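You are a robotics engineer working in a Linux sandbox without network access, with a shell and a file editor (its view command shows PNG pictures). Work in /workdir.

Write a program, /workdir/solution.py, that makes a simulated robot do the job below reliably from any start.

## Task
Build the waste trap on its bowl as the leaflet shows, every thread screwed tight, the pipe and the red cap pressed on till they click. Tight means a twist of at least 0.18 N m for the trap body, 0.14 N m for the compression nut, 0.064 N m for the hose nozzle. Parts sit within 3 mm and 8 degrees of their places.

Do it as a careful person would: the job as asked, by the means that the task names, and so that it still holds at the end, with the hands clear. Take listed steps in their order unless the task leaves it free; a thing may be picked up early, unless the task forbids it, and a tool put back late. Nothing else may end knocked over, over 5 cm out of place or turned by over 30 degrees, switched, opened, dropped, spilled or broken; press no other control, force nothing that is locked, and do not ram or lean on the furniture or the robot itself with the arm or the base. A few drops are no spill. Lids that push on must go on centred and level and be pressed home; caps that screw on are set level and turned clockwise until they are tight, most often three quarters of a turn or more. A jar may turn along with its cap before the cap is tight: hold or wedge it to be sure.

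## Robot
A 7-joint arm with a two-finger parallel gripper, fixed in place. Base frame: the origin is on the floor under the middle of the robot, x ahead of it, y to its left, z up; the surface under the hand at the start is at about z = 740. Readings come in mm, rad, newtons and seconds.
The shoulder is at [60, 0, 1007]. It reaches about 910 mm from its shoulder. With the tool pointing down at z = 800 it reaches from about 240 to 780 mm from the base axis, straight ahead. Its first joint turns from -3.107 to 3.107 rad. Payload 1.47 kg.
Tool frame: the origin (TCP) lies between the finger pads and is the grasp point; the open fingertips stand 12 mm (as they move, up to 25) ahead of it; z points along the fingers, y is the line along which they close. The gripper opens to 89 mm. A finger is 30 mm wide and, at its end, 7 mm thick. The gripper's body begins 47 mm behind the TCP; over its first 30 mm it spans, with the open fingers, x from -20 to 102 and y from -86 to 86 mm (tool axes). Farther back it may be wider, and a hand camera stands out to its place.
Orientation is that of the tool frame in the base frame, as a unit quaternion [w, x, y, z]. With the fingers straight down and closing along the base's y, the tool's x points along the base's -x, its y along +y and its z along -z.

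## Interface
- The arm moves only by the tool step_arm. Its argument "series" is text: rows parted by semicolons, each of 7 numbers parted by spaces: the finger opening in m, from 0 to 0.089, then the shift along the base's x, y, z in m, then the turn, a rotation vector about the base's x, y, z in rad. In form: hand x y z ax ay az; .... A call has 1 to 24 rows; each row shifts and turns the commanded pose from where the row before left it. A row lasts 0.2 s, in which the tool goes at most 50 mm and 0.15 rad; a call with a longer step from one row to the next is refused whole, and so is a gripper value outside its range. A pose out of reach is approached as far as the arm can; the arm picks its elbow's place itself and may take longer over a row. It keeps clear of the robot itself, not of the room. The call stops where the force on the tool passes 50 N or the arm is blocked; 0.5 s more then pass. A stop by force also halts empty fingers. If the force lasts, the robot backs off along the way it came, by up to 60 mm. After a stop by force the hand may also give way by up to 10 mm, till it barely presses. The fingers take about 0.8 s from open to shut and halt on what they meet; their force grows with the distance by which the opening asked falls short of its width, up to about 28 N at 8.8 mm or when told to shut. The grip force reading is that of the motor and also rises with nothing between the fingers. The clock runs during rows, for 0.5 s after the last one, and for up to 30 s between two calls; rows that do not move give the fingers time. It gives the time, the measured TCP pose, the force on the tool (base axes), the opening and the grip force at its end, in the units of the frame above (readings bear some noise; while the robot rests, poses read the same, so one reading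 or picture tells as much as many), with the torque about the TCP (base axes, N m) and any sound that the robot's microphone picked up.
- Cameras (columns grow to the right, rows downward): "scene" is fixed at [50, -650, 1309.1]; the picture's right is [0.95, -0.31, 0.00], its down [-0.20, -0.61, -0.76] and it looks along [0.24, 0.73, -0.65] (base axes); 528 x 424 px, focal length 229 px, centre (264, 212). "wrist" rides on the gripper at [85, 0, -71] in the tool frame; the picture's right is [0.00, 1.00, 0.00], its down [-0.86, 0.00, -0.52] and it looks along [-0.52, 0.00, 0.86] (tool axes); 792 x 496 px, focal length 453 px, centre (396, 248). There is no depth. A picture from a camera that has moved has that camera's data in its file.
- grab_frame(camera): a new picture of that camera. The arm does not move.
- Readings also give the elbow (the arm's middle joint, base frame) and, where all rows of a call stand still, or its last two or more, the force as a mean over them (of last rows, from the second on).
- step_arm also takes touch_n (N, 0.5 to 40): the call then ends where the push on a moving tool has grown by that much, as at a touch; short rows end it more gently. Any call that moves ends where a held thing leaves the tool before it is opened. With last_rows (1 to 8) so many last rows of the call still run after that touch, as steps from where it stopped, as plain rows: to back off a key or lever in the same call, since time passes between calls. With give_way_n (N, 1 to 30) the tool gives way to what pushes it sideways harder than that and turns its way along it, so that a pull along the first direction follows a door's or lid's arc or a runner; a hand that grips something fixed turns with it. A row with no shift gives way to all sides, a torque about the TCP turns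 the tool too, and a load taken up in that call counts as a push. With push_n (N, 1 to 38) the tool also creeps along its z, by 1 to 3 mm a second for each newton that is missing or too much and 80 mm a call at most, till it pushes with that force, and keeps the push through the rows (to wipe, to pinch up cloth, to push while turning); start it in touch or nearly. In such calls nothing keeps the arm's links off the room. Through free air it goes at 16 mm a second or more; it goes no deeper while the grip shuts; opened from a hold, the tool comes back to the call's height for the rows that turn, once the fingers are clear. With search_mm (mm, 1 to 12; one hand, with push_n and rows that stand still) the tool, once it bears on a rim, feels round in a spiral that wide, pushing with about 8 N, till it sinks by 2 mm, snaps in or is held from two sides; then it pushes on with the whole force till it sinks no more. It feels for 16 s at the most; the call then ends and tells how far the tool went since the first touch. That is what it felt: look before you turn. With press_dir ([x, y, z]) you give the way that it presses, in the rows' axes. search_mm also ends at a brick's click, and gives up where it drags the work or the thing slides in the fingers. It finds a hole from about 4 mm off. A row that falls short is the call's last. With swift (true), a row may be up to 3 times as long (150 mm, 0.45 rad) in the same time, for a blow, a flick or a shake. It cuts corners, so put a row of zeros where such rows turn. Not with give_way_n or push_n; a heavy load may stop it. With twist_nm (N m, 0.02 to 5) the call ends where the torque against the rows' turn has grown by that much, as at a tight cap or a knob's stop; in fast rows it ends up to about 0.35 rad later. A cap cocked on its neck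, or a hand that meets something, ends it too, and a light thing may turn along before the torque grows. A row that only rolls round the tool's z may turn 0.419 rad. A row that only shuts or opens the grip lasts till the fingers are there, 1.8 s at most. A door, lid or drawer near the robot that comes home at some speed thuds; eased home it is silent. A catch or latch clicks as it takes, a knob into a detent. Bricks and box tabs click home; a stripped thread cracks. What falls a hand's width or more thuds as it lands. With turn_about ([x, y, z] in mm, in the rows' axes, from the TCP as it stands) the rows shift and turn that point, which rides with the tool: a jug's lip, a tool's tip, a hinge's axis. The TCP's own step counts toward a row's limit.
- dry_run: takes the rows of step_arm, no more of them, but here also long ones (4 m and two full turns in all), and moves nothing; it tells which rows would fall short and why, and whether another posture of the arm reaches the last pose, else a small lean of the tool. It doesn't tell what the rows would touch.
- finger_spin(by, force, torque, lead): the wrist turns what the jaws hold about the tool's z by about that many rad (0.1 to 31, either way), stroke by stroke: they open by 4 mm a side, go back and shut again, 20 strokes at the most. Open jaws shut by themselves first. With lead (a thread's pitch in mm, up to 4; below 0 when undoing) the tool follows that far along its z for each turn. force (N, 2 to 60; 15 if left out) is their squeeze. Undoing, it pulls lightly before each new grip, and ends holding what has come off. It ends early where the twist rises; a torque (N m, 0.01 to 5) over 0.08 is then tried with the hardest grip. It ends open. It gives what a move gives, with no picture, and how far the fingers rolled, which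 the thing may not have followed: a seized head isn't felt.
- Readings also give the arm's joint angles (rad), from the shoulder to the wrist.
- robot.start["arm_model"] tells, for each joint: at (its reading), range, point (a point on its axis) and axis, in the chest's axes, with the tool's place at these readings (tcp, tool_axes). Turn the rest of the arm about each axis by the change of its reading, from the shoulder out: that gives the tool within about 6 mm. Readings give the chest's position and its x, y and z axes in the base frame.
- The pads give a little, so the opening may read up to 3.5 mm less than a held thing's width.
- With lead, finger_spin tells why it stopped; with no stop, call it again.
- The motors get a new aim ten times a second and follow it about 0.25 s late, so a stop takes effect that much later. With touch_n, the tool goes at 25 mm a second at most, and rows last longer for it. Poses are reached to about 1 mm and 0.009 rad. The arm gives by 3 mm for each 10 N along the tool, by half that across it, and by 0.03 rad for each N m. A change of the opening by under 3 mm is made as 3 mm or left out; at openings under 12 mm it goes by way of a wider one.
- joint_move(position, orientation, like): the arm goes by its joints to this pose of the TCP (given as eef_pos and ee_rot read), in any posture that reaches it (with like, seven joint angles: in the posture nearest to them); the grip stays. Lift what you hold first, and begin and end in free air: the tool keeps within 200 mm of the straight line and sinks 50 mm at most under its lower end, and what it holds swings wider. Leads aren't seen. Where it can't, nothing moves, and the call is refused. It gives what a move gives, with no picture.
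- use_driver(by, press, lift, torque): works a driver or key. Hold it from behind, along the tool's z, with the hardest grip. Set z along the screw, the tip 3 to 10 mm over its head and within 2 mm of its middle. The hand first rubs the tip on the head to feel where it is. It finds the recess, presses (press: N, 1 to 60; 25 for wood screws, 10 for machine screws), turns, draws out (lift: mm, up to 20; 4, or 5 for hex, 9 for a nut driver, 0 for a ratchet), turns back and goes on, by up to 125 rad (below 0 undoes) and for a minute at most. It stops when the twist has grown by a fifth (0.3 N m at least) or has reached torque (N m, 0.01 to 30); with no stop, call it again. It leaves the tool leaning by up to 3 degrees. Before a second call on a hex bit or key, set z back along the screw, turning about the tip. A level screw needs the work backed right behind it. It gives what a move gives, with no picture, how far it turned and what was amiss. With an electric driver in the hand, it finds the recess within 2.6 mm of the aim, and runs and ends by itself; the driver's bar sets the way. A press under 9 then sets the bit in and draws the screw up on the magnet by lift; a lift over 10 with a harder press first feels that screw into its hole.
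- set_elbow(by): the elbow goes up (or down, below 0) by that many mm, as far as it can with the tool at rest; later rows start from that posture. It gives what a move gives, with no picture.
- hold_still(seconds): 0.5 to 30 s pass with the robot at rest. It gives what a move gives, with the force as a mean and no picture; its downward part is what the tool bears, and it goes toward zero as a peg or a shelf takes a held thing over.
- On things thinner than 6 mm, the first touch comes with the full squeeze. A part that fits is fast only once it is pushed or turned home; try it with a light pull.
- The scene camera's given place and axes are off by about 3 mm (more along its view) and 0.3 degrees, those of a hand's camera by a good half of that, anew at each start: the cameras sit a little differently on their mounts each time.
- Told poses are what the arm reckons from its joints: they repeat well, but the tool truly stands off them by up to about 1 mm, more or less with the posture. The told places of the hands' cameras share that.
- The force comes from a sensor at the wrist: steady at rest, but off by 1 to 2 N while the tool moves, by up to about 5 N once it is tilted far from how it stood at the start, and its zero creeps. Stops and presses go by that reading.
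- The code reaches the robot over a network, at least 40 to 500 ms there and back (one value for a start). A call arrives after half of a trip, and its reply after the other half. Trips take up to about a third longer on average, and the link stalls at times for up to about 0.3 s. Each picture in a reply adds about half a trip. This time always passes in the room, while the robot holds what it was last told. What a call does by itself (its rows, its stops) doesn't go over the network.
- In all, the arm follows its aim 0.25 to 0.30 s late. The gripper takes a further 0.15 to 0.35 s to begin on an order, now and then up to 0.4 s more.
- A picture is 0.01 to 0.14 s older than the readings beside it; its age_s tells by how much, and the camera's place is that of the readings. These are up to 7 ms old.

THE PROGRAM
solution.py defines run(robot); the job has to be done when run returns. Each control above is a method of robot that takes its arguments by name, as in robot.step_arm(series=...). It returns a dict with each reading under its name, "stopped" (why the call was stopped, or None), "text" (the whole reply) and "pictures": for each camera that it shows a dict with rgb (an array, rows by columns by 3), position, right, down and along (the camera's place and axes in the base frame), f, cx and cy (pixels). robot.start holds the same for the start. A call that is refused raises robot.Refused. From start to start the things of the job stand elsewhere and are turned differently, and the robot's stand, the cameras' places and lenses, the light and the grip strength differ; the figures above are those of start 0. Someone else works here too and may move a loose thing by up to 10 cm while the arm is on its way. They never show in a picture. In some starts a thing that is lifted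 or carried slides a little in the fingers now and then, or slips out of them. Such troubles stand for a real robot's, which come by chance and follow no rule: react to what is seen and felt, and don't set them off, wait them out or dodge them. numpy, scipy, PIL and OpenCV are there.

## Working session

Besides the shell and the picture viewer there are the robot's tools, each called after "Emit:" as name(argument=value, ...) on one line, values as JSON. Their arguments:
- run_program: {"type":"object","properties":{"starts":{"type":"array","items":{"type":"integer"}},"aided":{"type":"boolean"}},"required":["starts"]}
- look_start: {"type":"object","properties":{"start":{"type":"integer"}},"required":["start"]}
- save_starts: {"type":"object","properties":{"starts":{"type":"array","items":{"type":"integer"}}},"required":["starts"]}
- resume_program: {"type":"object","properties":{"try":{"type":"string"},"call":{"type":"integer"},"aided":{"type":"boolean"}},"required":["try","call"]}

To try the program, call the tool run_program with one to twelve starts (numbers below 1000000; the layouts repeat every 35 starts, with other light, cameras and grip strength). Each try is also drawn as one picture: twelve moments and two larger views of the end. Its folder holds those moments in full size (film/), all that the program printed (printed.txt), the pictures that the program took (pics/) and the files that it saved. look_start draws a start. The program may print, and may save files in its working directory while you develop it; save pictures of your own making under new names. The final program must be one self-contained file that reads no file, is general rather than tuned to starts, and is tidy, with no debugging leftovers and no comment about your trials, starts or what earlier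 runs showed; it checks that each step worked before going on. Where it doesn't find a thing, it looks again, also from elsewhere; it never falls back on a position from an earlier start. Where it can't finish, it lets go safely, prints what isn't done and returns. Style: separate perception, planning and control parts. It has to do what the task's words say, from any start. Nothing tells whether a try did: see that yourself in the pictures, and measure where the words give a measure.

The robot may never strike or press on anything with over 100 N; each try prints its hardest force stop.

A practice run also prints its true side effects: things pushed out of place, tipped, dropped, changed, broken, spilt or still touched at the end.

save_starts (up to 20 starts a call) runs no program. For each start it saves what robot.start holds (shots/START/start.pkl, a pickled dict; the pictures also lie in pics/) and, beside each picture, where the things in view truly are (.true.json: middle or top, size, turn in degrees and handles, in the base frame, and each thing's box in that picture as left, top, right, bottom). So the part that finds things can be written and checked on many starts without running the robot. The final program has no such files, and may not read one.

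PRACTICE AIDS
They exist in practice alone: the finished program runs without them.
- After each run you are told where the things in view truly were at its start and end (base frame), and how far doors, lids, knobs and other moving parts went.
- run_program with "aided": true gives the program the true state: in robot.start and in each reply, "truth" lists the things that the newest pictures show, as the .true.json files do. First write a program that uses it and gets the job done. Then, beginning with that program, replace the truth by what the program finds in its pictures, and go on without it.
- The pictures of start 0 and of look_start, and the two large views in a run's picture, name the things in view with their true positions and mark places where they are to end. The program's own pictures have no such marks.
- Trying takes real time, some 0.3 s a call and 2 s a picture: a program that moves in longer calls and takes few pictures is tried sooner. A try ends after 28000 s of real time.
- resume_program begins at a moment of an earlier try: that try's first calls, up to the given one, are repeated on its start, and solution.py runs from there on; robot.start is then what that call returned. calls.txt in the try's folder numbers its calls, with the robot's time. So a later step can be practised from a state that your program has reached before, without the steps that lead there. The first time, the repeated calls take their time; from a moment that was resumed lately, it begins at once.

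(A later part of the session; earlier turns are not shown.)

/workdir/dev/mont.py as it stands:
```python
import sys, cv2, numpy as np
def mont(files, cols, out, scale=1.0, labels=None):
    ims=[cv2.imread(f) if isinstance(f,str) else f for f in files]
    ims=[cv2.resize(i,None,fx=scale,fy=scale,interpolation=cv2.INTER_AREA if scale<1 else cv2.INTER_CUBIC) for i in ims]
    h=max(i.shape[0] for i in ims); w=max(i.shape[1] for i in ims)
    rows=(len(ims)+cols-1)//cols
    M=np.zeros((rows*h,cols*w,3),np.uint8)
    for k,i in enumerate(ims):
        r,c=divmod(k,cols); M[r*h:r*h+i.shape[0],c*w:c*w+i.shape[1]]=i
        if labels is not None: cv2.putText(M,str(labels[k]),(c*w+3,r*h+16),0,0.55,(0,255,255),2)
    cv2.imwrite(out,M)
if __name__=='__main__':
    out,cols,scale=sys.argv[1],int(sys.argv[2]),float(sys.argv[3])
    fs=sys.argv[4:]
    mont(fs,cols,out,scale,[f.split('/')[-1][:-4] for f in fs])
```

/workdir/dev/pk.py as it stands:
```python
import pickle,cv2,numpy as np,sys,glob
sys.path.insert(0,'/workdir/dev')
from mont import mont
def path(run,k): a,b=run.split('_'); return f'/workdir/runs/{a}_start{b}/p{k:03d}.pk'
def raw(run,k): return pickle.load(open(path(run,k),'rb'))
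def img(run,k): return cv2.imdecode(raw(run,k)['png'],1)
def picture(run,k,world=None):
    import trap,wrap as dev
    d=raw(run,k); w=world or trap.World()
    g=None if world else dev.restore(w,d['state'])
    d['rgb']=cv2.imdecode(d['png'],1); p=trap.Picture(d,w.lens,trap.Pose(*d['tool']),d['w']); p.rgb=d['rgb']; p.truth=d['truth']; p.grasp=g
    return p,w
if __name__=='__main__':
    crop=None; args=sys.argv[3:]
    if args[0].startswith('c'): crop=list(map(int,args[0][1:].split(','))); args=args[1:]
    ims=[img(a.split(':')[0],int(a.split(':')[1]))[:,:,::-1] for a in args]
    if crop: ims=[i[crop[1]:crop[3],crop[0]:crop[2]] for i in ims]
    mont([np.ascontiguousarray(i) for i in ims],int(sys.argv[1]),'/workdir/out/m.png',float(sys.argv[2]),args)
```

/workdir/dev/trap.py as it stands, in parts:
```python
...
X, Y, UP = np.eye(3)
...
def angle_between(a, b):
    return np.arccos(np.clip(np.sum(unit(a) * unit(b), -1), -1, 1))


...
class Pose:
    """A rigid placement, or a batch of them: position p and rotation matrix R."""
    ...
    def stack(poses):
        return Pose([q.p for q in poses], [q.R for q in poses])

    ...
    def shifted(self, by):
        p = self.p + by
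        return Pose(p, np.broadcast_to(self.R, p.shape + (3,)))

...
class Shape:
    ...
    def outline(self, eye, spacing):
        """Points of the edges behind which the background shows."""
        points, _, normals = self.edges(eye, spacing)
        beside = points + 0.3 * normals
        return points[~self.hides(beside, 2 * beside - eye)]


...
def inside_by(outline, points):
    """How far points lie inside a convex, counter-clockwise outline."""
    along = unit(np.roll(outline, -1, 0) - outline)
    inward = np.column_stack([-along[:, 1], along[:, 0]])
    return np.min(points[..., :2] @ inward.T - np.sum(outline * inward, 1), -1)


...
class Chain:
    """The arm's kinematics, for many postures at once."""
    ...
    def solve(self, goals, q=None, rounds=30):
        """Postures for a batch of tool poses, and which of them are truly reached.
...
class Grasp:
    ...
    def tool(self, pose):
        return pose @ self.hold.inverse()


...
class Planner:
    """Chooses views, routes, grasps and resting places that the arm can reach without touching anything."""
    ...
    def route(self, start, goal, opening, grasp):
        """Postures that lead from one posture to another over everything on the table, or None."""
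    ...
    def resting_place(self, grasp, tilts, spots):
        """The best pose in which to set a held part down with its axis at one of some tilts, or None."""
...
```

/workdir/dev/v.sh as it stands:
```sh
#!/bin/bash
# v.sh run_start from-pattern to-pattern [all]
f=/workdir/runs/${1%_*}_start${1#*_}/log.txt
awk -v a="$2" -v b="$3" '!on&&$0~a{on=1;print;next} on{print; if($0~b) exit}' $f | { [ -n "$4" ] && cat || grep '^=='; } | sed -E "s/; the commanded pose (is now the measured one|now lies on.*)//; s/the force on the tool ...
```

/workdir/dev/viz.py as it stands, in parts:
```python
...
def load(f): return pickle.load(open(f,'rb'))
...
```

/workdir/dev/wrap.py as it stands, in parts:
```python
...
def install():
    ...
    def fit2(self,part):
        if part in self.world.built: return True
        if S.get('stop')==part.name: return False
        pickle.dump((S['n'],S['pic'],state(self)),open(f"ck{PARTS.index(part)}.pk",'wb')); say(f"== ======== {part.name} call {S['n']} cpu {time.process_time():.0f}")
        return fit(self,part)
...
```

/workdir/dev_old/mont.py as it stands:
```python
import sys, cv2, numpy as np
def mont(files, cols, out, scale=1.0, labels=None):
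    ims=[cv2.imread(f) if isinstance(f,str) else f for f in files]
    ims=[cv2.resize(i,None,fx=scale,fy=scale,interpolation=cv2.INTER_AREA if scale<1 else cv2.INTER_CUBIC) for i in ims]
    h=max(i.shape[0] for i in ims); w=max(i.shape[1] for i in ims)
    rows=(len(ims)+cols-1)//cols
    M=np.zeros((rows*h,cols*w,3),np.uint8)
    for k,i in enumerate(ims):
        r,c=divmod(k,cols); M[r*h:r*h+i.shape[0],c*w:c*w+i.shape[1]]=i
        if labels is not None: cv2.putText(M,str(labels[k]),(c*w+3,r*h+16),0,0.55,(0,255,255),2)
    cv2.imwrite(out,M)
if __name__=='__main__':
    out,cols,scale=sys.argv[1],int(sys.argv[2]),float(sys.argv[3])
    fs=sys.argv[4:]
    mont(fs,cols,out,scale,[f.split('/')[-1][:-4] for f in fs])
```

```bash
cd /workdir; for s in 1 3 5 6 19 23 27 28 29; do echo "--- $s"; awk '/TRIAL sealing/{on=1} /locate.compression washer/{on=0} on' runs/030_start$s/log.txt | awk '/TRIAL/{printf "%s %s ", $5,$7} /recheck/{s=$0; sub(/.*mid/,"mid",s); gsub(/ +/," ",s); sub(/ y-?[0-9.]+ z.*/,"",s); printf "%s ",s} /touch_n.: 1.5/&&!t{t=1; s=$0; sub(/.*p=\[/,"",s); sub(/\].*/,"",s); n=split(s,a," "); printf "z%s ",a[n]; getline; s=$0; sub(/.* w=/,"w",s); sub(/ ff=/," ff",s); printf "%s",s; s=$0; sub(/.*F=/,"",s); sub(/ T=.*/,"",s); gsub(/ +/," ",s); printf "%s ",s} /RESULT/{t=0; print $6,$9,$10,$11}' | cut -c1-170; done
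```

```text
--- 1
22 True mid[222.2 528.8 768. ] true@0:[222.0, 529.0, 768.0] t0 z788.3 w8.0/4 ff22.8 [-1.1 -0.3 2.2] ok   
30 True mid[222.4 528.3 767.9] true@0:[222.0, 528.0, 768.0] t0 z785.8 w7.5/4 ff23.0 [-0.3 0.4 3.4] ok   
12 True mid[222.5 527.6 767.7] true@0:[223.0, 528.0, 768.0] t0 z791.1 w6.8/4 ff7.1 [-0.9 -0.3 1.4] ok   
None False mid[534.8 429.1 742.3] true@0:[535.0, 429.0, 742.0] t0 z765. w7.5/4 ff10.2 [-0.5 -0.3 0.3] ok   
--- 3
12 True mid[171.3 603. 767.6] true@0:[171.0, 602.0, 768.0] t0 z791. w2.2/4 ff0.3 ['stops so far: 1, the hardest at 50 N', 'stopped in row 1: the force on the tool passed 
22 True mid[173.5 604.6 767.6] true@0:[174.0, 604.0, 768.0] t0 z788.2 w7.8/4 ff22.6 ['stops so far: 1, the hardest at 50 N'][-0.7 0.4 2.2] ok   
30 True mid[173.1 604. 767.5] true@0:[173.0, 603.0, 768.0] t0 z785.6 w7.0/4 ff22.5 ['stops so far: 1, the hardest at 50 N'][0.8 0.2 3.6] ok   
None False mid[415.8 322.3 742.1] true@0:[416.0, 322.0, 742.0] t0 z769.4 w15.5/15 ff0.1 ['stops so far: 1, the hardest at 50 N'][0.2 0.6 0.5] FAIL missed the sealing
--- 5
30 True mid[269.5 530.9 767.2] true@0:[269.0, 531.0, 768.0] t0 z793.7 w15.7/15 ff0.0 [1.5 0.5 0.9] FAIL missed the sealing
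12 True mid[270.3 530. 767.8] true@0:[270.0, 530.0, 768.0] t0 z816.9 w15.7/15 ff0.1 [-0.2 0.3 -0.7] FAIL missed the sealing
22 True mid[270. 530.1 767.4] true@0:[270.0, 530.0, 768.0] t0 z798. w14.8/15 ff0.2 [1.6 0.6 0.2] FAIL missed the sealing
None True mid[270. 530. 767.5] true@0:[270.0, 530.0, 768.0] t0 z796.8 w14.8/15 ff0.1 [ 0.5 0.3 -0.3] FAIL missed the sealing
--- 6
12 True mid[246.3 558.7 767.8] true@0:[246.0, 558.0, 768.0] t0 z791.1 w7.1/4 ff8.0 ['stops so far: 1, the hardest at 50 N'][-0.2 0.1 0.8] FAIL ring left the
22 True mid[245.7 557.8 768.3] true@0:[245.0, 558.0, 768.0] t0 z788.2 w7.5/4 ff22.1 ['stops so far: 1, the hardest at 50 N'][-0.5 -0. 2. ] FAIL ring left the
30 False mid[281.8 682.2 754.4] true@0:[283.0, 682.0, 754.0] t0 z777. w7.5/4 ff23.1 ['stops so far: 1, the hardest at 50 N'][0.3 0.3 0. ] FAIL ring left the
--- 19
22 True mid[541.9 352.7 769.3] true@0:[540.0, 353.0, 768.0] t0 z789.4 w7.1/4 ff22.9 [-1.3 0.5 1.5] FAIL ring left the
30 True mid[536.3 353.6 768.7] true@0:[535.0, 354.0, 768.0] t12 z793.5 w7.1/4 ff24.7 [-1.8 0.4 2.1] ok   
12 True mid[532.7 353.3 767. ] true@0:[531.0, 353.0, 765.0] t25 z798.6 w7.8/4 ff23.3 [-1.2 -0. 0.1] FAIL ring left the
None True mid[554.8 366. 765.5] true@0:[553.0, 366.0, 765.0] t23 z795.3 w3.7/4 ff0.4 [-0.6 -0.3 0.3] FAIL missed the sealing
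--- 23
30 True mid[150.9 615.7 768.5] true@0:[150.0, 615.0, 768.0] t0 z787. w7.6/4 ff20.5 [-0.6 0.5 1.8] FAIL ring left the
12 True mid[158. 605.4 766.8] true@0:[158.0, 604.0, 766.0] t26 z798.9 w3.6/4 ff0.1 [ 0.2 0.7 -0.2] FAIL missed the sealing
22 True mid[159.9 601.1 766.7] true@0:[161.0, 600.0, 765.0] t24 z795.3 w5.2/4 ff2.9 [ 0.1 0.8 -0.3] FAIL missed the sealing
None False mid[161.8 594.9 765.8] true@0:[162.0, 593.0, 764.0] t22 z798.9 w3.6/4 ff0.1 [ 0.3 0.6 -0.3] FAIL missed the sealing
--- 27
12 True mid[239.8 513.4 765.6] true@0:[239.0, 513.0, 765.0] t24 z783.5 w15.2/15 ff0.0 [ 0.5 0.5 -0.3] FAIL missed the sealing
22 True mid[238.4 513.5 766. ] true@0:[239.0, 513.0, 765.0] t24 z782. w15.2/15 ff0.1 [ 0.3 0.8 -0.3] FAIL missed the sealing
30 True mid[239.4 514.2 766.1] true@0:[239.0, 513.0, 765.0] t24 z795.8 w7.6/4 ff22.5 [0.3 0.3 0. ] ok   
None False mid[ 16.8 618.9 742.7] true@0:[17.0, 618.0, 742.0] t0 z765.3 w8.0/4 ff22.9 [ 0.7 0.4 -0.1] ok   
--- 28
22 True mid[246.2 567.2 767.7] true@0:[246.0, 567.0, 768.0] t0 z788.4 w8.0/4 ff8.4 [-1. -0.1 2. ] ok   
30 True mid[245.6 567.5 768.1] true@0:[245.0, 567.0, 768.0] t0 z785.9 w7.5/4 ff9.4 [-1.2 -0.8 3. ] FAIL ring left the
12 True mid[256. 565.5 766.4] true@0:[255.0, 565.0, 766.0] t25 z798. w4.8/4 ff0.2 [-0.6 -0.5 0.8] FAIL missed the sealing
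None False mid[259.1 566. 765.5] true@0:[258.0, 565.0, 765.0] t24 z786.6 w14.8/15 ff0.0 [-0.9 -0.7 0.1] FAIL missed the sealing
--- 29
30 True mid[127.2 511.8 767.3] true@0:[127.0, 512.0, 768.0] t0 z785.5 w7.0/4 ff7.1 [ 0.1 -0.7 2.3] ok   
12 True mid[126.9 511.5 768.2] true@0:[126.0, 511.0, 768.0] t0 z791. w6.7/4 ff5.7 [ 0.1 -0.5 2. ] ok   
22 True mid[127.7 510.6 768. ] true@0:[127.0, 511.0, 768.0] t2 z788. w7.8/4 ff22.1 [ 0.2 -0.8 2.3] ok   
None False mid[305.6 502.5 742.4] true@0:[305.0, 502.0, 742.0] t0 z765.1 w7.8/4 ff8.0 [-0.3 -0.3 0.3] ok   
```

```bash
cd /workdir; sed -n 5,22p runs/023_start14/solution.py | cut -c1-260; grep -E "^==|grip|lift" runs/023_start14/log.txt | sed -E 's/dp=.*F=/F=/; s/T=\[[^]]*\]//' | cut -c1-150 | head -40; for r in 021_start12 022_start14; do echo "-- $r"; grep -n -A9 "seen compression washer" runs/$r/log.txt | grep -E "seen|grip|by|hold" | sed -E 's/dp=.*F=/F=/; s/T=\[[^]]*\]//' | cut -c1-150 | head -8; done
```

```text
    if a.st==14:
        a.by([0,0,60]); a.pic('x'); say('==',a.lastpic.keys(),a.lastpic['text'])
        n='compression washer'
        for k,(tz,cmd) in enumerate([(2,41),(1.5,41),(1,41),(0.5,41),(0,41),(-1,41),(1,43),(2,43),(3,43)]):
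            a.g=58; P,y=seen(a,n,BLUE_WASHER,50); T=tool([*P.p[:2],766.3+tz+tip(45)],y); a.go(T,step=12); a.still(1); a.grip(cmd); s=f'{a.pose.p[2]-tip(45)-766.3:.1f} {a.w} {a.last["finger_force"]}'; shot(a,f'g{k}')
            a.by([0,0,15],step=8); a.still(5); a.pic('x'); say('== wash',tz,cmd,s,a.w,a.last['finger_force'],tr(a.truth[n]))
            if a.truth[n]['centre'][2]>774: a.by([0,0,-15],step=4,touch_n=2)
            a.grip(58); a.pic('x')
        return
    a.g=0; data=[]; n='blanking cap'; rad=unit(a.pose.p*[1,1,0]-[60,0,0]); a.still(3); f0=a.f.copy()
    for k in range(34):
        f=a.f-f0; d=np.array([0,0,-1.2]); d[:2]=0.25*f[:2]-(rad[:2]*0.42 if f[2]>1 else 0)
        P=a.aim.shifted(d); r=a.rows([P]*3); a.pic('x'); data.append((a.q,a.aim,a.pose,a.f-f0,r['wrist_torque']))
        say('==',a.pose.p,a.pose.p-a.aim.p,a.f-f0,extra(r),tr(a.truth[n])[::3],a.truth['trap body']['yaw'])
        if a.f[2]>36: break
    pickle.dump(data,open('push.pk','wb'))
== dict_keys(['stopped', 'text', 'taken', 'truth', 'pictures']) taken
== seen compression washer [ 28.65 521.44 766.69] -47.0 0.65 ([29.0, 522.0, 769.0], -47.0, 0, [766.0, 773.0])
#7 grip41 t=145.5 p=[ 29.  521.2 792.4] F=[ 0.14 -0.07  0.65]  w=41.9 ff=3.0 
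== wash 2 41 2.5 41.9 3.0 40.9 0.0 ([27.0, 522.0, 769.0], -48.0, 0, [766.0, 773.0])
#12 grip58 t=150.1 p=[ 28.2 521.3 807.3] F=[ 0.01 -0.18  0.07]  w=57.7 ff=0.0 
== seen compression washer [ 26.57 521.13 766.85] -48.0 0.66 ([27.0, 522.0, 769.0], -48.0, 0, [766.0, 773.0])
#18 grip41 t=155.2 p=[ 26.9 521.2 791.3] F=[ 0.43 -0.18  0.37]  w=41.9 ff=3.2 
== wash 1.5 41 1.4 41.9 3.2 40.9 0.0 ([26.0, 521.0, 769.0], -47.0, 0, [766.0, 773.0])
#23 grip58 t=159.8 p=[ 26.3 521.5 806.3] F=[-0.09 -0.11 -0.03]  w=57.7 ff=0.0 
== seen compression washer [ 25.79 520.3  766.59] -47.0 0.66 ([26.0, 521.0, 769.0], -47.0, 0, [766.0, 773.0])
#29 grip41 t=164.8 p=[ 26.  520.1 790.2] F=[ 0.22 -0.07  0.31]  w=42.5 ff=3.1 
== wash 1 41 0.3 42.5 3.1 40.9 0.2 ([26.0, 521.0, 769.0], -48.0, 0, [766.0, 773.0])
#34 grip58 t=169.1 p=[ 25.5 520.3 806.1] F=[0.15 0.   0.25]  w=57.7 ff=0.1 
== seen compression washer [ 25.21 519.54 766.67] -48.0 0.64 ([26.0, 521.0, 769.0], -48.0, 0, [766.0, 773.0])
#40 grip41 t=173.9 p=[ 24.9 519.4 790.7] F=[ 0.27 -0.16  0.46]  w=41.9 ff=3.5 
== wash 0.5 41 0.8 41.9 3.5 40.9 0.1 ([24.0, 520.0, 769.0], -47.0, 0, [766.0, 773.0])
#45 grip58 t=178.3 p=[ 25.  519.3 805.5] F=[ 0.03 -0.04  0.11]  w=57.7 ff=0.0 
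== seen compression washer [ 23.8  519.02 766.69] -47.0 0.66 ([24.0, 520.0, 769.0], -47.0, 0, [766.0, 773.0])
#51 grip41 t=183.3 p=[ 23.1 519.1 790.7] F=[ 0.02 -0.24  0.91]  w=41.2 ff=0.9 
== wash 0 41 0.8 41.2 0.9 40.9 0.1 ([22.0, 519.0, 769.0], -51.0, 0, [766.0, 773.0])
#56 grip58 t=187.9 p=[ 23.5 518.4 805. ] F=[ 0.01 -0.19  0.1 ]  w=57.7 ff=0.0 
== seen compression washer [ 21.73 518.2  766.81] -51.0 0.61 ([22.0, 519.0, 769.0], -51.0, 0, [766.0, 773.0])
#62 grip41 t=192.7 p=[ 21.6 518.2 789.2] F=[-0.01 -0.14  0.24]  w=45.0 ff=10.0 
== wash -1 41 -0.7 45.0 10.0 45.0 10.5 ([21.0, 519.0, 784.0], -52.0, 0, [781.0, 788.0])
#68 grip58 t=198.9 p=[ 21.9 518.1 789.2] F=[-0.24 -0.07  0.25]  w=58.3 ff=0.2 
== seen compression washer [ 20.99 518.04 766.72] -52.0 0.63 ([22.0, 519.0, 769.0], -52.0, 0, [766.0, 773.0])
#74 grip43 t=204.9 p=[ 20.8 518.  790.6] F=[ 0.19 -0.09  0.17]  w=43.1 ff=0.0 
== wash 1 43 0.7 43.1 0.0 42.8 0.0 ([21.0, 519.0, 769.0], -52.0, 0, [766.0, 773.0])
#79 grip58 t=209.3 p=[ 20.8 517.8 805.9] F=[-0.08  0.    0.18]  w=57.7 ff=0.0 
== seen compression washer [ 20.03 518.03 766.81] -52.0 0.64 ([21.0, 519.0, 769.0], -52.0, 0, [766.0, 773.0])
#85 grip43 t=214.1 p=[ 20.  518.1 792. ] F=[ 0.25 -0.19  0.58]  w=43.1 ff=1.6 
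== wash 2 43 2.1 43.1 1.6 42.8 0.1 ([20.0, 519.0, 769.0], -52.0, 0, [766.0, 773.0])
#90 grip58 t=218.5 p=[ 19.7 518.1 806.7] F=[ 0.   -0.14  0.1 ]  w=57.7 ff=0.0 
== seen compression washer [ 19.34 518.16 766.75] -52.0 0.65 ([20.0, 519.0, 769.0], -52.0, 0, [766.0, 773.0])
#96 grip43 t=223.3 p=[ 19.3 518.2 793. ] F=[ 0.12 -0.25  0.38]  w=43.7 ff=0.6 
== wash 3 43 3.1 43.7 0.6 42.8 0.0 ([20.0, 519.0, 769.0], -50.0, 0, [766.0, 773.0])
#101 grip58 t=227.7 p=[ 19.  518.1 807. ] F=[-0.01 -0.2  -0.26]  w=57.7 ff=0.1 
-- 021_start12
-- 022_start14
4:== seen compression washer [ 28.66 521.42 766.65] -47.0 0.65 ([29.0, 522.0, 769.0], -47.0, 0, [766.0, 773.0])
7-#7 grip41 t=145.5 p=[ 28.3 521.4 792.6] F=[ 0.7  -0.07  0.72]  w=41.9 ff=3.7 
8-== grip 41.9 [ 0.7  -0.07  0.72]
9-#8 by t=146.2 p=[ 27.5 520.7 800.6] F=[0.1 0.1 0. ]  w=40.9 ff=0.0 ['stopped in row 1: the held thing left the tool; the commanded pose is now the m
10-== hold [-0.37  0.68 26.14] was [-0.11  0.32 25.95] tilt 1.2 0.17
13-== hold [-0.13  0.49 25.91] was [-0.37  0.68 26.14] tilt 0.1 0.1
```

```bash
cd /workdir; for s in 1 2 3 5 6 16 18 19 23 27 28 29; do echo "--- $s"; awk '/close_on\(/{c=NR; z=prev; part=last} /pick\(/{} /transfer\(/{last=$2" "$3} /^#/{prev=$0} /held thing left/{s=$0; gsub(/ +/," ",s); sub(/ tl=.* w=/," w=",s); sub(/; the comm.*/,"",s); gsub(/stops so far[^N]*N/,"",s); zz=z; sub(/.*p=\[/,"",zz); sub(/\].*/,"",zz); n=split(zz,a," "); print part, "+"NR-c, "z0="a[n], s}' runs/030_start$s/log.txt | sed 's/transfer(//; s/stopped in row/row/; s/: the held thing left the tool//' | cut -c1-150; done; W=210 dev/v.sh 030_6 "TRIAL sealing ring 30" "RESULT" | tail -6
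```

```text
--- 1
inlet pipe +12 z0=776.8 #92 joint p=[680.7 -0.6 941.2] w=36.0/0 ff=1.8 ['heard: thud', 'stopped
--- 2
--- 3
trap body +6 z0=808.9 #149 joint p=[300.2 655.5 976.9] w=38.9/0 ff=1.3 ['stopped
compression washer +13 z0=793.7 #436 joint p=[534.6 364.8 948.7] w=2.2/4 ff=0.0 ['heard: thud', '', 'stopped
--- 5
--- 6
flat washer +7 z0=776.9 #255 step_5 p=[593.4 185.7 830.1] w=6.1/7 ff=0.0 ['', 'row 4
sealing ring +1 z0=791.7 #274 step_8 p=[271.1 543.9 805.1] w=3.7/4 ff=0.0 ['', 'row 4
sealing ring +7 z0=789.6 #298 step_5 p=[278.6 555.3 828.6] w=4.1/4 ff=0.2 ['', 'row 5
sealing ring +13 z0=776.9 #333 joint p=[698.1 1.9 945. ] w=4.1/4 ff=0.1 ['heard: thud', '', 'stopped
--- 16
inlet pipe +13 z0=849.6 #58 joint p=[ 466.3 509.1 1016.2] w=19.7/0 ff=2.2 ['heard: thud, thud', 'stopped
--- 18
--- 19
sealing ring +1 z0=790.6 #327 step_8 p=[566.4 331.8 804.7] w=4.0/4 ff=0.5 ['row 5
--- 23
--- 27
--- 28
--- 29
sealing ring +17 z0=765. #426 step_4 p=[444.9 379.1 772.5] w=4.1/4 ff=0.0 ['row 4
= read_hold(sealing ring <[0.9 24.1 24.8] t177.8 y150.0> <[268.4 662.2 816.8] t179.9 y146.0> pic63) -> <[0.9 24.2 24.5] t177.8 y150.0> true@0:[282.0, 683.0, 794.0] t0 y-173.0 z[792.0, 796.0]
= HELD sealing ring 30 onpeg False w 7.5 7.5 true@0:[282.0, 683.0, 794.0] t0 y-173.0 z[792.0, 796.0]
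= put_down(<[699.8 -22.2 740. ] t0.0 y-150.0>) #331 t=650
= HEARD ['heard: thud'] #333
= put_down SETBACK the sealing ring left the fingers
= RESULT sealing ring 30 FAIL the sealing ring left the fingers
```

```bash
cd /workdir; cat > /tmp/t5.py <<'E'
import sys; sys.path.insert(0,'/workdir/dev')
import pk,pickle,trap
from trap import *
np.set_printoptions(precision=2,suppress=True,linewidth=200)
def chain(run):
    import glob
    s=run.split('_')[1]
    return Chain(pickle.load(open(f'/workdir/shots/{s}/start.pkl','rb')))
for run,k,hold,rest in (('030_2',22,None,([256.6,444.9,751.6],90,-10)),('030_3',28,None,([217.4,492.3,754.3],90,-9.8)),('030_19',23,None,([449.3,-364.5,754.1],90,-170.1))):
    p,w=pk.picture(run,k); c=chain(run); pl=Planner(c,w); g=p.grasp
    if run=='030_2': print(c.low,c.high)
    q0=c.solve(Pose.stack([p.tool]))[0][0]
    r=pl.resting_place(g,[0,np.pi/2,-np.pi/2],np.array([rest[0][:2]+[740.]]))
    t=g.tool(r).shifted(40*UP); q=c.solve(Pose.stack([t]))[0][0]
    print(run,r.p,'from',q0,'\n to',q, np.degrees(angle_between(t.axis,-UP)), 'stand in by',inside_by(w.outline,w.stand.p))
    for v in pl.route(q0,q,0,g) or []: print('  ',v)
    print(w.outline.round().tolist())
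E
python3 /tmp/t5.py; ls shots | tr '\n' ' '
```

```text
[-3.1 -2.  -3.1 -0.1 -3.1 -1.7 -3.1] [3.1 2.1 3.1 3.2 3.1 3.1 3.1]
030_2 [257.7 451.3 751.6] from [-0.2  1.2  1.   1.8 -0.1 -0.2 -1.1] 
 to [ 1.2  0.7 -0.   1.4 -0.1  1.5 -0.2] 30.076389037723434 stand in by 228.8401945670696
   [-0.4  0.8  1.2  1.8  0.   0.1 -0.9]
   [ 1.2  0.6 -0.   1.  -0.1  2.  -0.2]
   [ 1.2  0.7 -0.   1.4 -0.1  1.5 -0.2]
[[-185.0, 774.0], [661.0, -72.0], [1105.0, 372.0], [259.0, 1218.0]]
030_3 [220.4 509.  754.3] from [ 1.2  0.2 -0.1  2.5  2.5  0.6 -3.1] 
 to [ 1.   0.4  0.1  2.5 -0.3 -0.5  0. ] 40.94435869769553 stand in by 188.07682357622446
   [ 1.3 -0.2 -0.   2.5  2.1  0.3 -2.6]
   [ 2.2 -0.1 -0.9  2.5  0.2 -0.  -0.4]
   [ 1.   0.4  0.1  2.5 -0.3 -0.5  0. ]
[[-185.0, 770.0], [659.0, -74.0], [1101.0, 368.0], [257.0, 1212.0]]
030_19 [ 452.3 -381.2  754.1] from [-0.8  1.   0.1  1.   0.4  1.6  0.4] 
 to [-0.6  0.3 -0.2  2.2 -0.4  0.4 -2.1] 19.782827725375736 stand in by 129.1208818470812
   [-0.8  0.8  0.2  1.   0.4  1.8  0.4]
   [-0.6  0.1 -0.1  2.1 -0.3  0.8 -2.2]
   [-0.6  0.3 -0.2  2.2 -0.4  0.4 -2.1]
[[367.0, 731.0], [367.0, -473.0], [1003.0, -473.0], [1003.0, 731.0]]
0 1 10 11 12 13 14 15 16 17 18 19 2 20 21 22 23 24 25 26 27 28 29 3 30 31 32 33 34 4 5 6 7 8 9 
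```

```bash
cd /workdir; for s in 6 16 28; do echo "--- $s"; n=$(grep -n "passed its" runs/030_start$s/log.txt | head -1 | cut -d: -f1); sed -n "$((n-7)),$((n+1))p" runs/030_start$s/log.txt | sed -E 's/ +/ /g; s/T=\[[^]]*\] //; s/compression //g' | cut -c1-230; done; echo; W=230 dev/v.sh 030_29 "locate.trap body" "RESULT"; grep -B6 "SETBACK the fingers missed the trap" runs/030_start29/log.txt | head -6 | sed -E 's/ +/ /g; s/T=\[[^]]*\] //' | cut -c1-150; W=230 dev/v.sh 030_28 "locate.trap body" "RESULT"
```

```text
--- 6
== pick(G(w12/18 <[ 0. -15.5 29.9] t168.0 y-0.0>)) #183 t=373
#184 step_1 p=[664.5 55.1 914.3] tl=16.2 j7=0.88 F=[ 0.3 0.3 -0.1] w=17.7/18 ff=0.0 
#185 joint p=[672.9 78.7 840.3] tl=12.1 j7=-0.01 F=[0.1 0.5 0.1] w=17.7/18 ff=0.0 
#186 step_1 p=[672.9 78.6 840.6] tl=12.1 j7=-0.01 F=[0.1 0.3 0.1] w=17.7/18 ff=0.1 
== recheck(flat washer pic39) -> <[674.3 110.5 765.8] t0.0 y-2.5> mid[674.3 110.5 767.8] true@0:[674.0, 111.0, 768.0] t0 y-42.0 z[766.0, 770.0]
#188 step_5 p=[673. 89.5 800.4] tl=12.1 j7=-0.01 F=[0.1 0.4 0. ] w=17.7/18 ff=0.0 
#189 step_15 {'touch_n': 1.5} p=[673.3 89.2 790.8] tl=12.1 j7=-0.01 F=[0.1 0.1 0.4] w=17.7/18 ff=0.1 ['stopped in row 14: the force on the tool changed by as much as was ask']
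#190 step_1 p=[673.9 88.9 792.9] tl=12.1 j7=-0.01 F=[-0.4 0. 1.7] w=8.2/7 ff=0.1 ['stops so far: 1, the hardest at 50 N', 'stopped in row 1: the force on the tool passed its limit at 50 N (the ']
#191 step_1 p=[673.3 90.3 791.4] tl=12.1 j7=-0.01 F=[ 0.2 -0.3 1.1] w=18.0/18 ff=0.1 ['stops so far: 1, the hardest at 50 N']
--- 16
#205 joint p=[564.8 149.6 948.6] tl=9.2 j7=1.17 F=[-0.1 0. 0.4] w=18.0/18 ff=0.0 
#206 joint p=[559.1 201.5 947.4] tl=11.8 j7=0.04 F=[-0.4 0. -0.2] w=18.0/18 ff=0.0 
#207 joint p=[559.2 201. 840.2] tl=12.1 j7=0.10 F=[-0.2 -0.1 -0.1] w=18.0/18 ff=0.1 
#208 step_1 p=[559.3 201.3 840.7] tl=12.1 j7=0.10 F=[-0.3 0.1 -0.1] w=18.0/18 ff=0.1 
== recheck(flat washer pic43) -> <[575.2 174. 765.6] t0.0 y0.6> mid[575.2 174. 767.6] true@0:[575.0, 174.0, 768.0] t0 y-41.0 z[766.0, 770.0]
#210 step_5 p=[563.8 192.1 799.7] tl=12.1 j7=0.10 F=[-0.4 0.1 -0.2] w=18.0/18 ff=0.0 
#211 step_16 {'touch_n': 1.5} p=[564. 192.8 790.6] tl=12.1 j7=0.11 F=[0. 0.3 0.1] w=18.0/18 ff=0.0 ['stopped in row 15: the force on the tool changed by as much as was ask']
#212 step_1 p=[564.1 192.6 792.6] tl=12.3 j7=0.11 F=[-0.8 -0.2 2.4] w=9.9/7 ff=0.0 ['stops so far: 1, the hardest at 50 N', 'stopped in row 1: the force on the tool passed its limit at 50 N (the ']
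== close_on(G(w12/18 <[-0. 15.5 29.9] t168.0 y29.5>) <[575.2 174. 765.6] t0.0 y0.6>) -> None 
--- 28
== HELD washer 0 onpeg True w 8.8 8.8 true@0:[167.0, 629.0, 810.0] t0 y-36.0 z[806.0, 814.0]
== put_down(<[453.9 307.8 740. ] t0.0 y-35.0>) #437 t=586
#438 joint p=[149.2 631.4 945.4] tl=0.2 j7=0.02 F=[-0.1 -0.2 -0.4] w=8.8/4 ff=11.7 
#439 joint p=[442. 320.1 945.1] tl=0.2 j7=0.00 F=[ 0. -0.3 0.2] w=8.8/4 ff=11.2 
#440 joint p=[443.6 321.7 808.3] tl=0.6 j7=0.01 F=[-0.2 -0.9 4.8] w=8.8/4 ff=12.0 
#441 step_1 p=[443.6 321.6 808.3] tl=0.8 j7=0.01 F=[-0.1 -0.8 4.8] w=8.8/4 ff=11.8 
== read_hold(washer <[ 0.5 17.9 26.2] t179.6 y75.0> <[443.6 321.6 808.3] t179.2 y40.0> pic78) -> <[ 0.8 18. 26. ] t179.4 y75.0> true@0:[455.0, 308.0, 784.0] t1 y-78.0 z[780.0, 788.0]
#443 step_4 p=[454.7 325.4 806.8] tl=2.6 j7=0.01 F=[-0.7 -1. 2.9] w=9.2/4 ff=12.2 ['stops so far: 1, the hardest at 52 N', 'stopped in row 4: the force on the tool passed its limit at 52 N (the ']
#444 step_24 {'touch_n': 2} p=[455. 325.4 806.9] tl=2.4 j7=0.01 F=[-0.6 -0.6 1.6] w=9.2/4 ff=12.2 ['stops so far: 1, the hardest at 52 N', 'stopped in row 3: the force on the tool changed by as much as was aske']

= locate(trap body) #71 t=131
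= search(trap body [pic19 pic20]) -> S(<[266.4 510.6 771.3] t94.6 y9.9> o0.93 s0.44 m1.13) mid[284.9 478.4 767.5] true@0:[285.0, 479.0, 767.0] t95 y154.0 z[729.0, 804.0] cpu3
= locate -> <[266.4 510.6 771.3] t94.6 y9.9> 
= transfer(trap body <[266.4 510.6 771.3] t94.6 y9.9>) -> T(G(w50/64 <[58.2 0. 52.4] t120.0 y99.9>) rest <[294.3 496.7 740. ] t0.0 y30.7>) 
= pick(G(w50/64 <[58.2 0. 52.4] t120.0 y99.9>)) #82 t=146
= recheck(trap body pic21) -> <[266. 509.9 771.6] t95.1 y10.1> mid[284.5 477.8 767.1] true@0:[285.0, 479.0, 767.0] t95 y154.0 z[729.0, 804.0]
= close_on(G(w50/64 <[58.2 0. 52.4] t120.0 y99.9>) <[266. 509.9 771.6] t95.1 y10.1>) -> None 
= read_hold(trap body <[58.2 -0.2 52.9] t120.1 y99.9> <[275.1 433. 820.7] t142.8 y107.3> pic22) -> <[58.6 0.2 53.1] t120.2 y100.2> true@0:[284.0, 479.0, 806.0] t95 y154.0 z[769.0, 844.0]
= put_down(<[294.3 496.7 740. ] t0.0 y30.7>) #95 t=169
= read_hold(trap body <[58.6 0.2 53.1] t120.2 y100.2> <[281.2 506.9 857.1] t120.1 y140.5> pic23) -> <[58.1 0.1 53. ] t120.3 y100.5> true@0:[306.0, 503.0, 815.0] t0 y-59.0 z[780.0, 850.0]
= set_down(<[294.3 496.7 740. ] t0.0 y30.7>) -> None 
= locate(trap body) #105 t=186
= search(trap body [pic24 pic25]) -> S(<[294.5 495.6 740.6] t0.0 y31.4> o0.93 s0.56 m1.55) mid[305.6 502.4 775.6] true@0:[305.0, 503.0, 775.0] t0 y-59.0 z[740.0, 810.0] cpu4
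= locate -> <[294.5 495.6 740.6] t0.0 y31.4> 
= transfer(trap body <[294.5 495.6 740.6] t0.0 y31.4>) -> T(G(w50/64 <[0. -0. 78.9] t180.0 y33.3>) rest None) 
= pick(G(w50/64 <[0. -0. 78.9] t180.0 y33.3>)) #116 t=201
= recheck(trap body pic26) -> <[294.4 496. 740.9] t0.0 y31.5> mid[305.6 502.9 775.9] true@0:[305.0, 503.0, 775.0] t0 y-59.0 z[740.0, 810.0]
= close_on SETBACK the fingers missed the trap body
= pick SETBACK the fingers missed the trap body
= RESULT trap body FAIL the fingers missed the trap body
#121 step_3 p=[294. 496.3 841.8] tl=0.1 j7=0.02 F=[ 0.1 -0.1 0.1] w=64.0/64 ff=0.1 
#122 step_8 {'touch_n': 5} p=[293.8 496.3 819.7] tl=0.1 j7=0.02 F=[ 0.1 -0.3 0.2] w=64.0/64 ff=0.0 
#123 step_1 p=[294. 496.5 819.9] tl=0.1 j7=0.02 F=[ 0. -0.2 0.2] w=0.0/0 ff=21.7 
#124 step_1 p=[293.9 496.5 819.8] tl=0.1 j7=0.02 F=[ 0. -0.2 0.1] w=63.6/64 ff=0.0 
#125 step_3 p=[294. 496.6 832.3] tl=0.2 j7=0.02 F=[ 0.1 -0.1 0.2] w=63.6/64 ff=0.1 
#126 step_2 p=[294.1 496.2 869.9] tl=0.1 j7=0.02 F=[ 0. -0.2 -0.3] w=63.6/64 ff=0.0 
= locate(trap body) #176 t=248
= search(trap body [pic36 pic37]) -> S(<[355.5 803.6 773.5] t96.4 y-77.2> o0.93 s0.47 m1.15) mid[392.2 799. 768.3] true@0:[392.0, 799.0, 767.0] t95 y-42.0 z[729.0, 804.0] cpu5
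= locate -> <[355.5 803.6 773.5] t96.4 y-77.2> 
= transfer(trap body <[355.5 803.6 773.5] t96.4 y-77.2>) -> None 
= RESULT trap body FAIL there is no way to grip it
```

```bash
cd /workdir; python3 - <<'E'
import sys,glob; sys.path.insert(0,'dev')
import pk
for r in ('028_12','028_14'):
    last=None
    for k in range(14,70):
        try: d=pk.raw(r,k)
        except FileNotFoundError: break
        t=d['truth']; row=tuple((t[n]['yaw'],)+tuple(t[n]['centre']) for n in ('trap bowl stand','trap body','compression nut','inlet pipe','hose nozzle') if t[n]['centre'][2]>800 or n[5]=='b')
        if row!=last: print(r,k,d['n'],len(d['state']['built']),' | '.join(' '.join(f'{x:.0f}' for x in v) for v in row))
        last=row
E
for s in 12 14; do grep -E "==.*(======|touch_down|press\(|tighten|read_built|HEARD)" runs/028_start$s/log.txt | sed -E 's/== +//; s/\(<[^>]*>/(/; s/read_built\(.*\) ->/rb/; s/true@.*//; s/ +/ /g; s/======== /\n/; s/ call.*//; s/tighten\(\[[^]]*\]/tighten(/' | tr '\n' ';' | sed 's/;;/\n/g'; echo; done
```

```text
028_12 14 46 0 170 254 420 770 | 39 218 630 787
028_12 23 107 1 170 254 420 770 | 39 217 630 827
028_12 24 112 1 170 254 420 770 | 170 251 407 857
028_12 25 145 1 170 254 420 770 | 169 251 407 825
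028_12 38 220 3 170 254 420 770 | 169 251 407 825 | 102 113 630 801
028_12 39 225 3 170 254 420 770 | 169 251 407 825 | 75 253 420 891
028_12 40 277 3 170 254 420 770 | 166 251 407 825 | 69 254 420 858
028_12 45 299 4 170 254 420 770 | 166 251 407 825 | 69 254 420 858 | -41 593 239 836
028_12 46 304 4 170 254 420 770 | 166 251 407 825 | 69 254 420 858 | 80 249 395 935
028_12 47 324 4 170 254 420 770 | 166 251 407 825 | 69 254 420 858 | 78 248 394 876
028_12 48 335 4 170 254 420 770 | 166 251 407 825 | 69 254 420 858 | 169 279 415 876
028_12 49 351 4 170 254 420 770 | 166 251 407 825 | 69 254 420 858 | 169 278 415 875
028_12 54 375 5 170 254 420 770 | 166 251 407 825 | 69 254 420 858 | 169 278 415 875 | 75 527 184 808
028_12 55 380 5 170 254 420 770 | 166 251 407 825 | 69 254 420 858 | 169 278 415 875 | 56 317 407 940
028_12 56 425 5 170 254 420 770 | 166 251 407 825 | 69 254 420 858 | 169 278 415 875 | 55 318 407 908
028_14 14 49 0 -49 301 327 770 | -63 260 550 787
028_14 23 113 1 -49 301 327 770 | -63 260 550 827
028_14 24 118 1 -49 301 327 770 | -49 311 335 858
028_14 25 150 1 -49 301 327 770 | -50 311 335 825
028_14 38 229 3 -49 301 327 770 | -50 311 335 825 | 159 98 665 801
028_14 39 234 3 -49 301 327 770 | -50 311 335 825 | 128 300 326 890
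028_14 40 283 3 -49 301 327 770 | -53 311 334 825 | 121 301 327 858
028_14 45 303 4 -49 301 327 770 | -53 311 334 825 | 121 301 327 858 | -50 552 164 836
028_14 46 308 4 -49 301 327 770 | -53 311 334 825 | 121 301 327 858 | -50 284 345 933
028_14 47 329 4 -49 301 327 770 | -53 311 334 825 | 121 301 327 858 | -51 285 347 876
028_14 48 345 4 -49 301 327 770 | -53 311 334 825 | 121 301 327 858 | -50 285 346 875
028_14 53 368 5 -49 301 327 770 | -53 311 334 825 | 121 301 327 858 | -50 285 346 875 | -63 484 140 809
028_14 54 373 5 -49 301 327 770 | -53 311 334 825 | 121 301 327 858 | -50 285 346 875 | 32 259 376 940
028_14 55 414 5 -49 300 327 770 | -53 311 334 825 | 121 300 327 858 | -50 285 346 875 | 40 258 377 908
;sealing ring;touch_down( 1.5 6) -> -2.08 ;touch_down( 2 14) -> -5.77 ;press(4 767 False) -> 4.26 ;rb <[ 0.4 -0.3 46.4] t1.9 y-0.0> 
trap body;touch_down( 3 5) -> -1.69 ;press(3 874) -> 3.79 ;tighten( 0.3) -> 0.505 ;rb <[-0.2 -0.1 50.4] t0.1 y89.4> 
compression washer;touch_down( 1.5 6) -> 0.708 ;touch_down( 2 14) -> -10.1 ;press(4 843 False) -> 4.28 ;rb <[ 0.2 0.1 116.7] t1.4 y-0.0> 
compression nut;touch_down( 3 5) -> -1.57 ;press(3 880) -> 4.19 ;tighten( 0.23) -> 0.03 ;tighten( 0.23) -> 0.295 ;rb <[ -0.1 -0.4 109. ] t1.3 y0.0> 
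inlet pipe;touch_down( 3 4) -> -3.65 ;press(17 943) -> 0.14 ;touch_down( 2 14) -> -11.8 ;HEARD ['heard: snap'] #344;press(46 912 True) -> 12.8 ;rb <[-0.4 -0.2 90.2] t0.2 y178.7> 
hose nozzle;touch_down( 3 5) -> -3.21 ;press(3 923) -> 4.16 ;tighten( 0.12) -> 0.11 ;rb <[-66.3 1.4 150.9] t0.8 y-1.3> 
red cap;touch_down( 3 4) -> -2.99 ;press(4 945) -> 0 ;touch_down( 2 14) -> -0.679 ;HEARD ['heard: snap'] #480;press(46 909 True) -> 27.1 ;rb <[-66.4 1.7 175.2] t1.5 y-1.3> 
flat washer;
;sealing ring;touch_down( 1.5 6) -> -3.12 ;touch_down( 2 14) -> -1.24 ;press(4 767 False) -> 4.08 ;rb <[-0.4 -0.7 46. ] t1.2 y-0.0> 
trap body;touch_down( 3 5) -> -1.21 ;press(3 875) -> 3.4 ;tighten( 0.3) -> 0.44 ;rb <[ 0. 0.1 50.4] t0.1 y88.7> 
compression washer;touch_down( 1.5 6) -> -0.619 ;touch_down( 2 14) -> -9.7 ;press(4 843 False) -> 5.19 ;rb <[ -0.2 -0.3 117.4] t1.2 y-0.0> 
compression nut;touch_down( 3 5) -> -1.47 ;press(3 880) -> 3.34 ;tighten( 0.23) -> 0.04 ;tighten( 0.23) -> 0.275 ;rb <[ -0.1 -0.1 109.3] t1.3 y-0.0> 
inlet pipe;touch_down( 3 4) -> -3.65 ;press(17 942) -> 0.3 ;touch_down( 2 14) -> -12.1 ;HEARD ['heard: snap'] #338;press(46 913 True) -> 16 ;rb <[-0.6 -0.4 90.4] t0.3 y-179.9> 
hose nozzle;touch_down( 3 5) -> -2.94 ;press(3 923) -> 3.12 ;tighten( 0.12) -> 0.13 ;rb <[-66. 0.5 151. ] t0.3 y0.0> 
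red cap;touch_down( 3 4) -> -4.15 ;press(4 943) -> 5.05 ;touch_down( 2 14) -> -0.54 ;HEARD ['heard: snap'] #467;press(46 909 True) -> 11.7 ;rb <[-66.2 0.2 175.4] t0.4 y0.0> 
flat washer;
```

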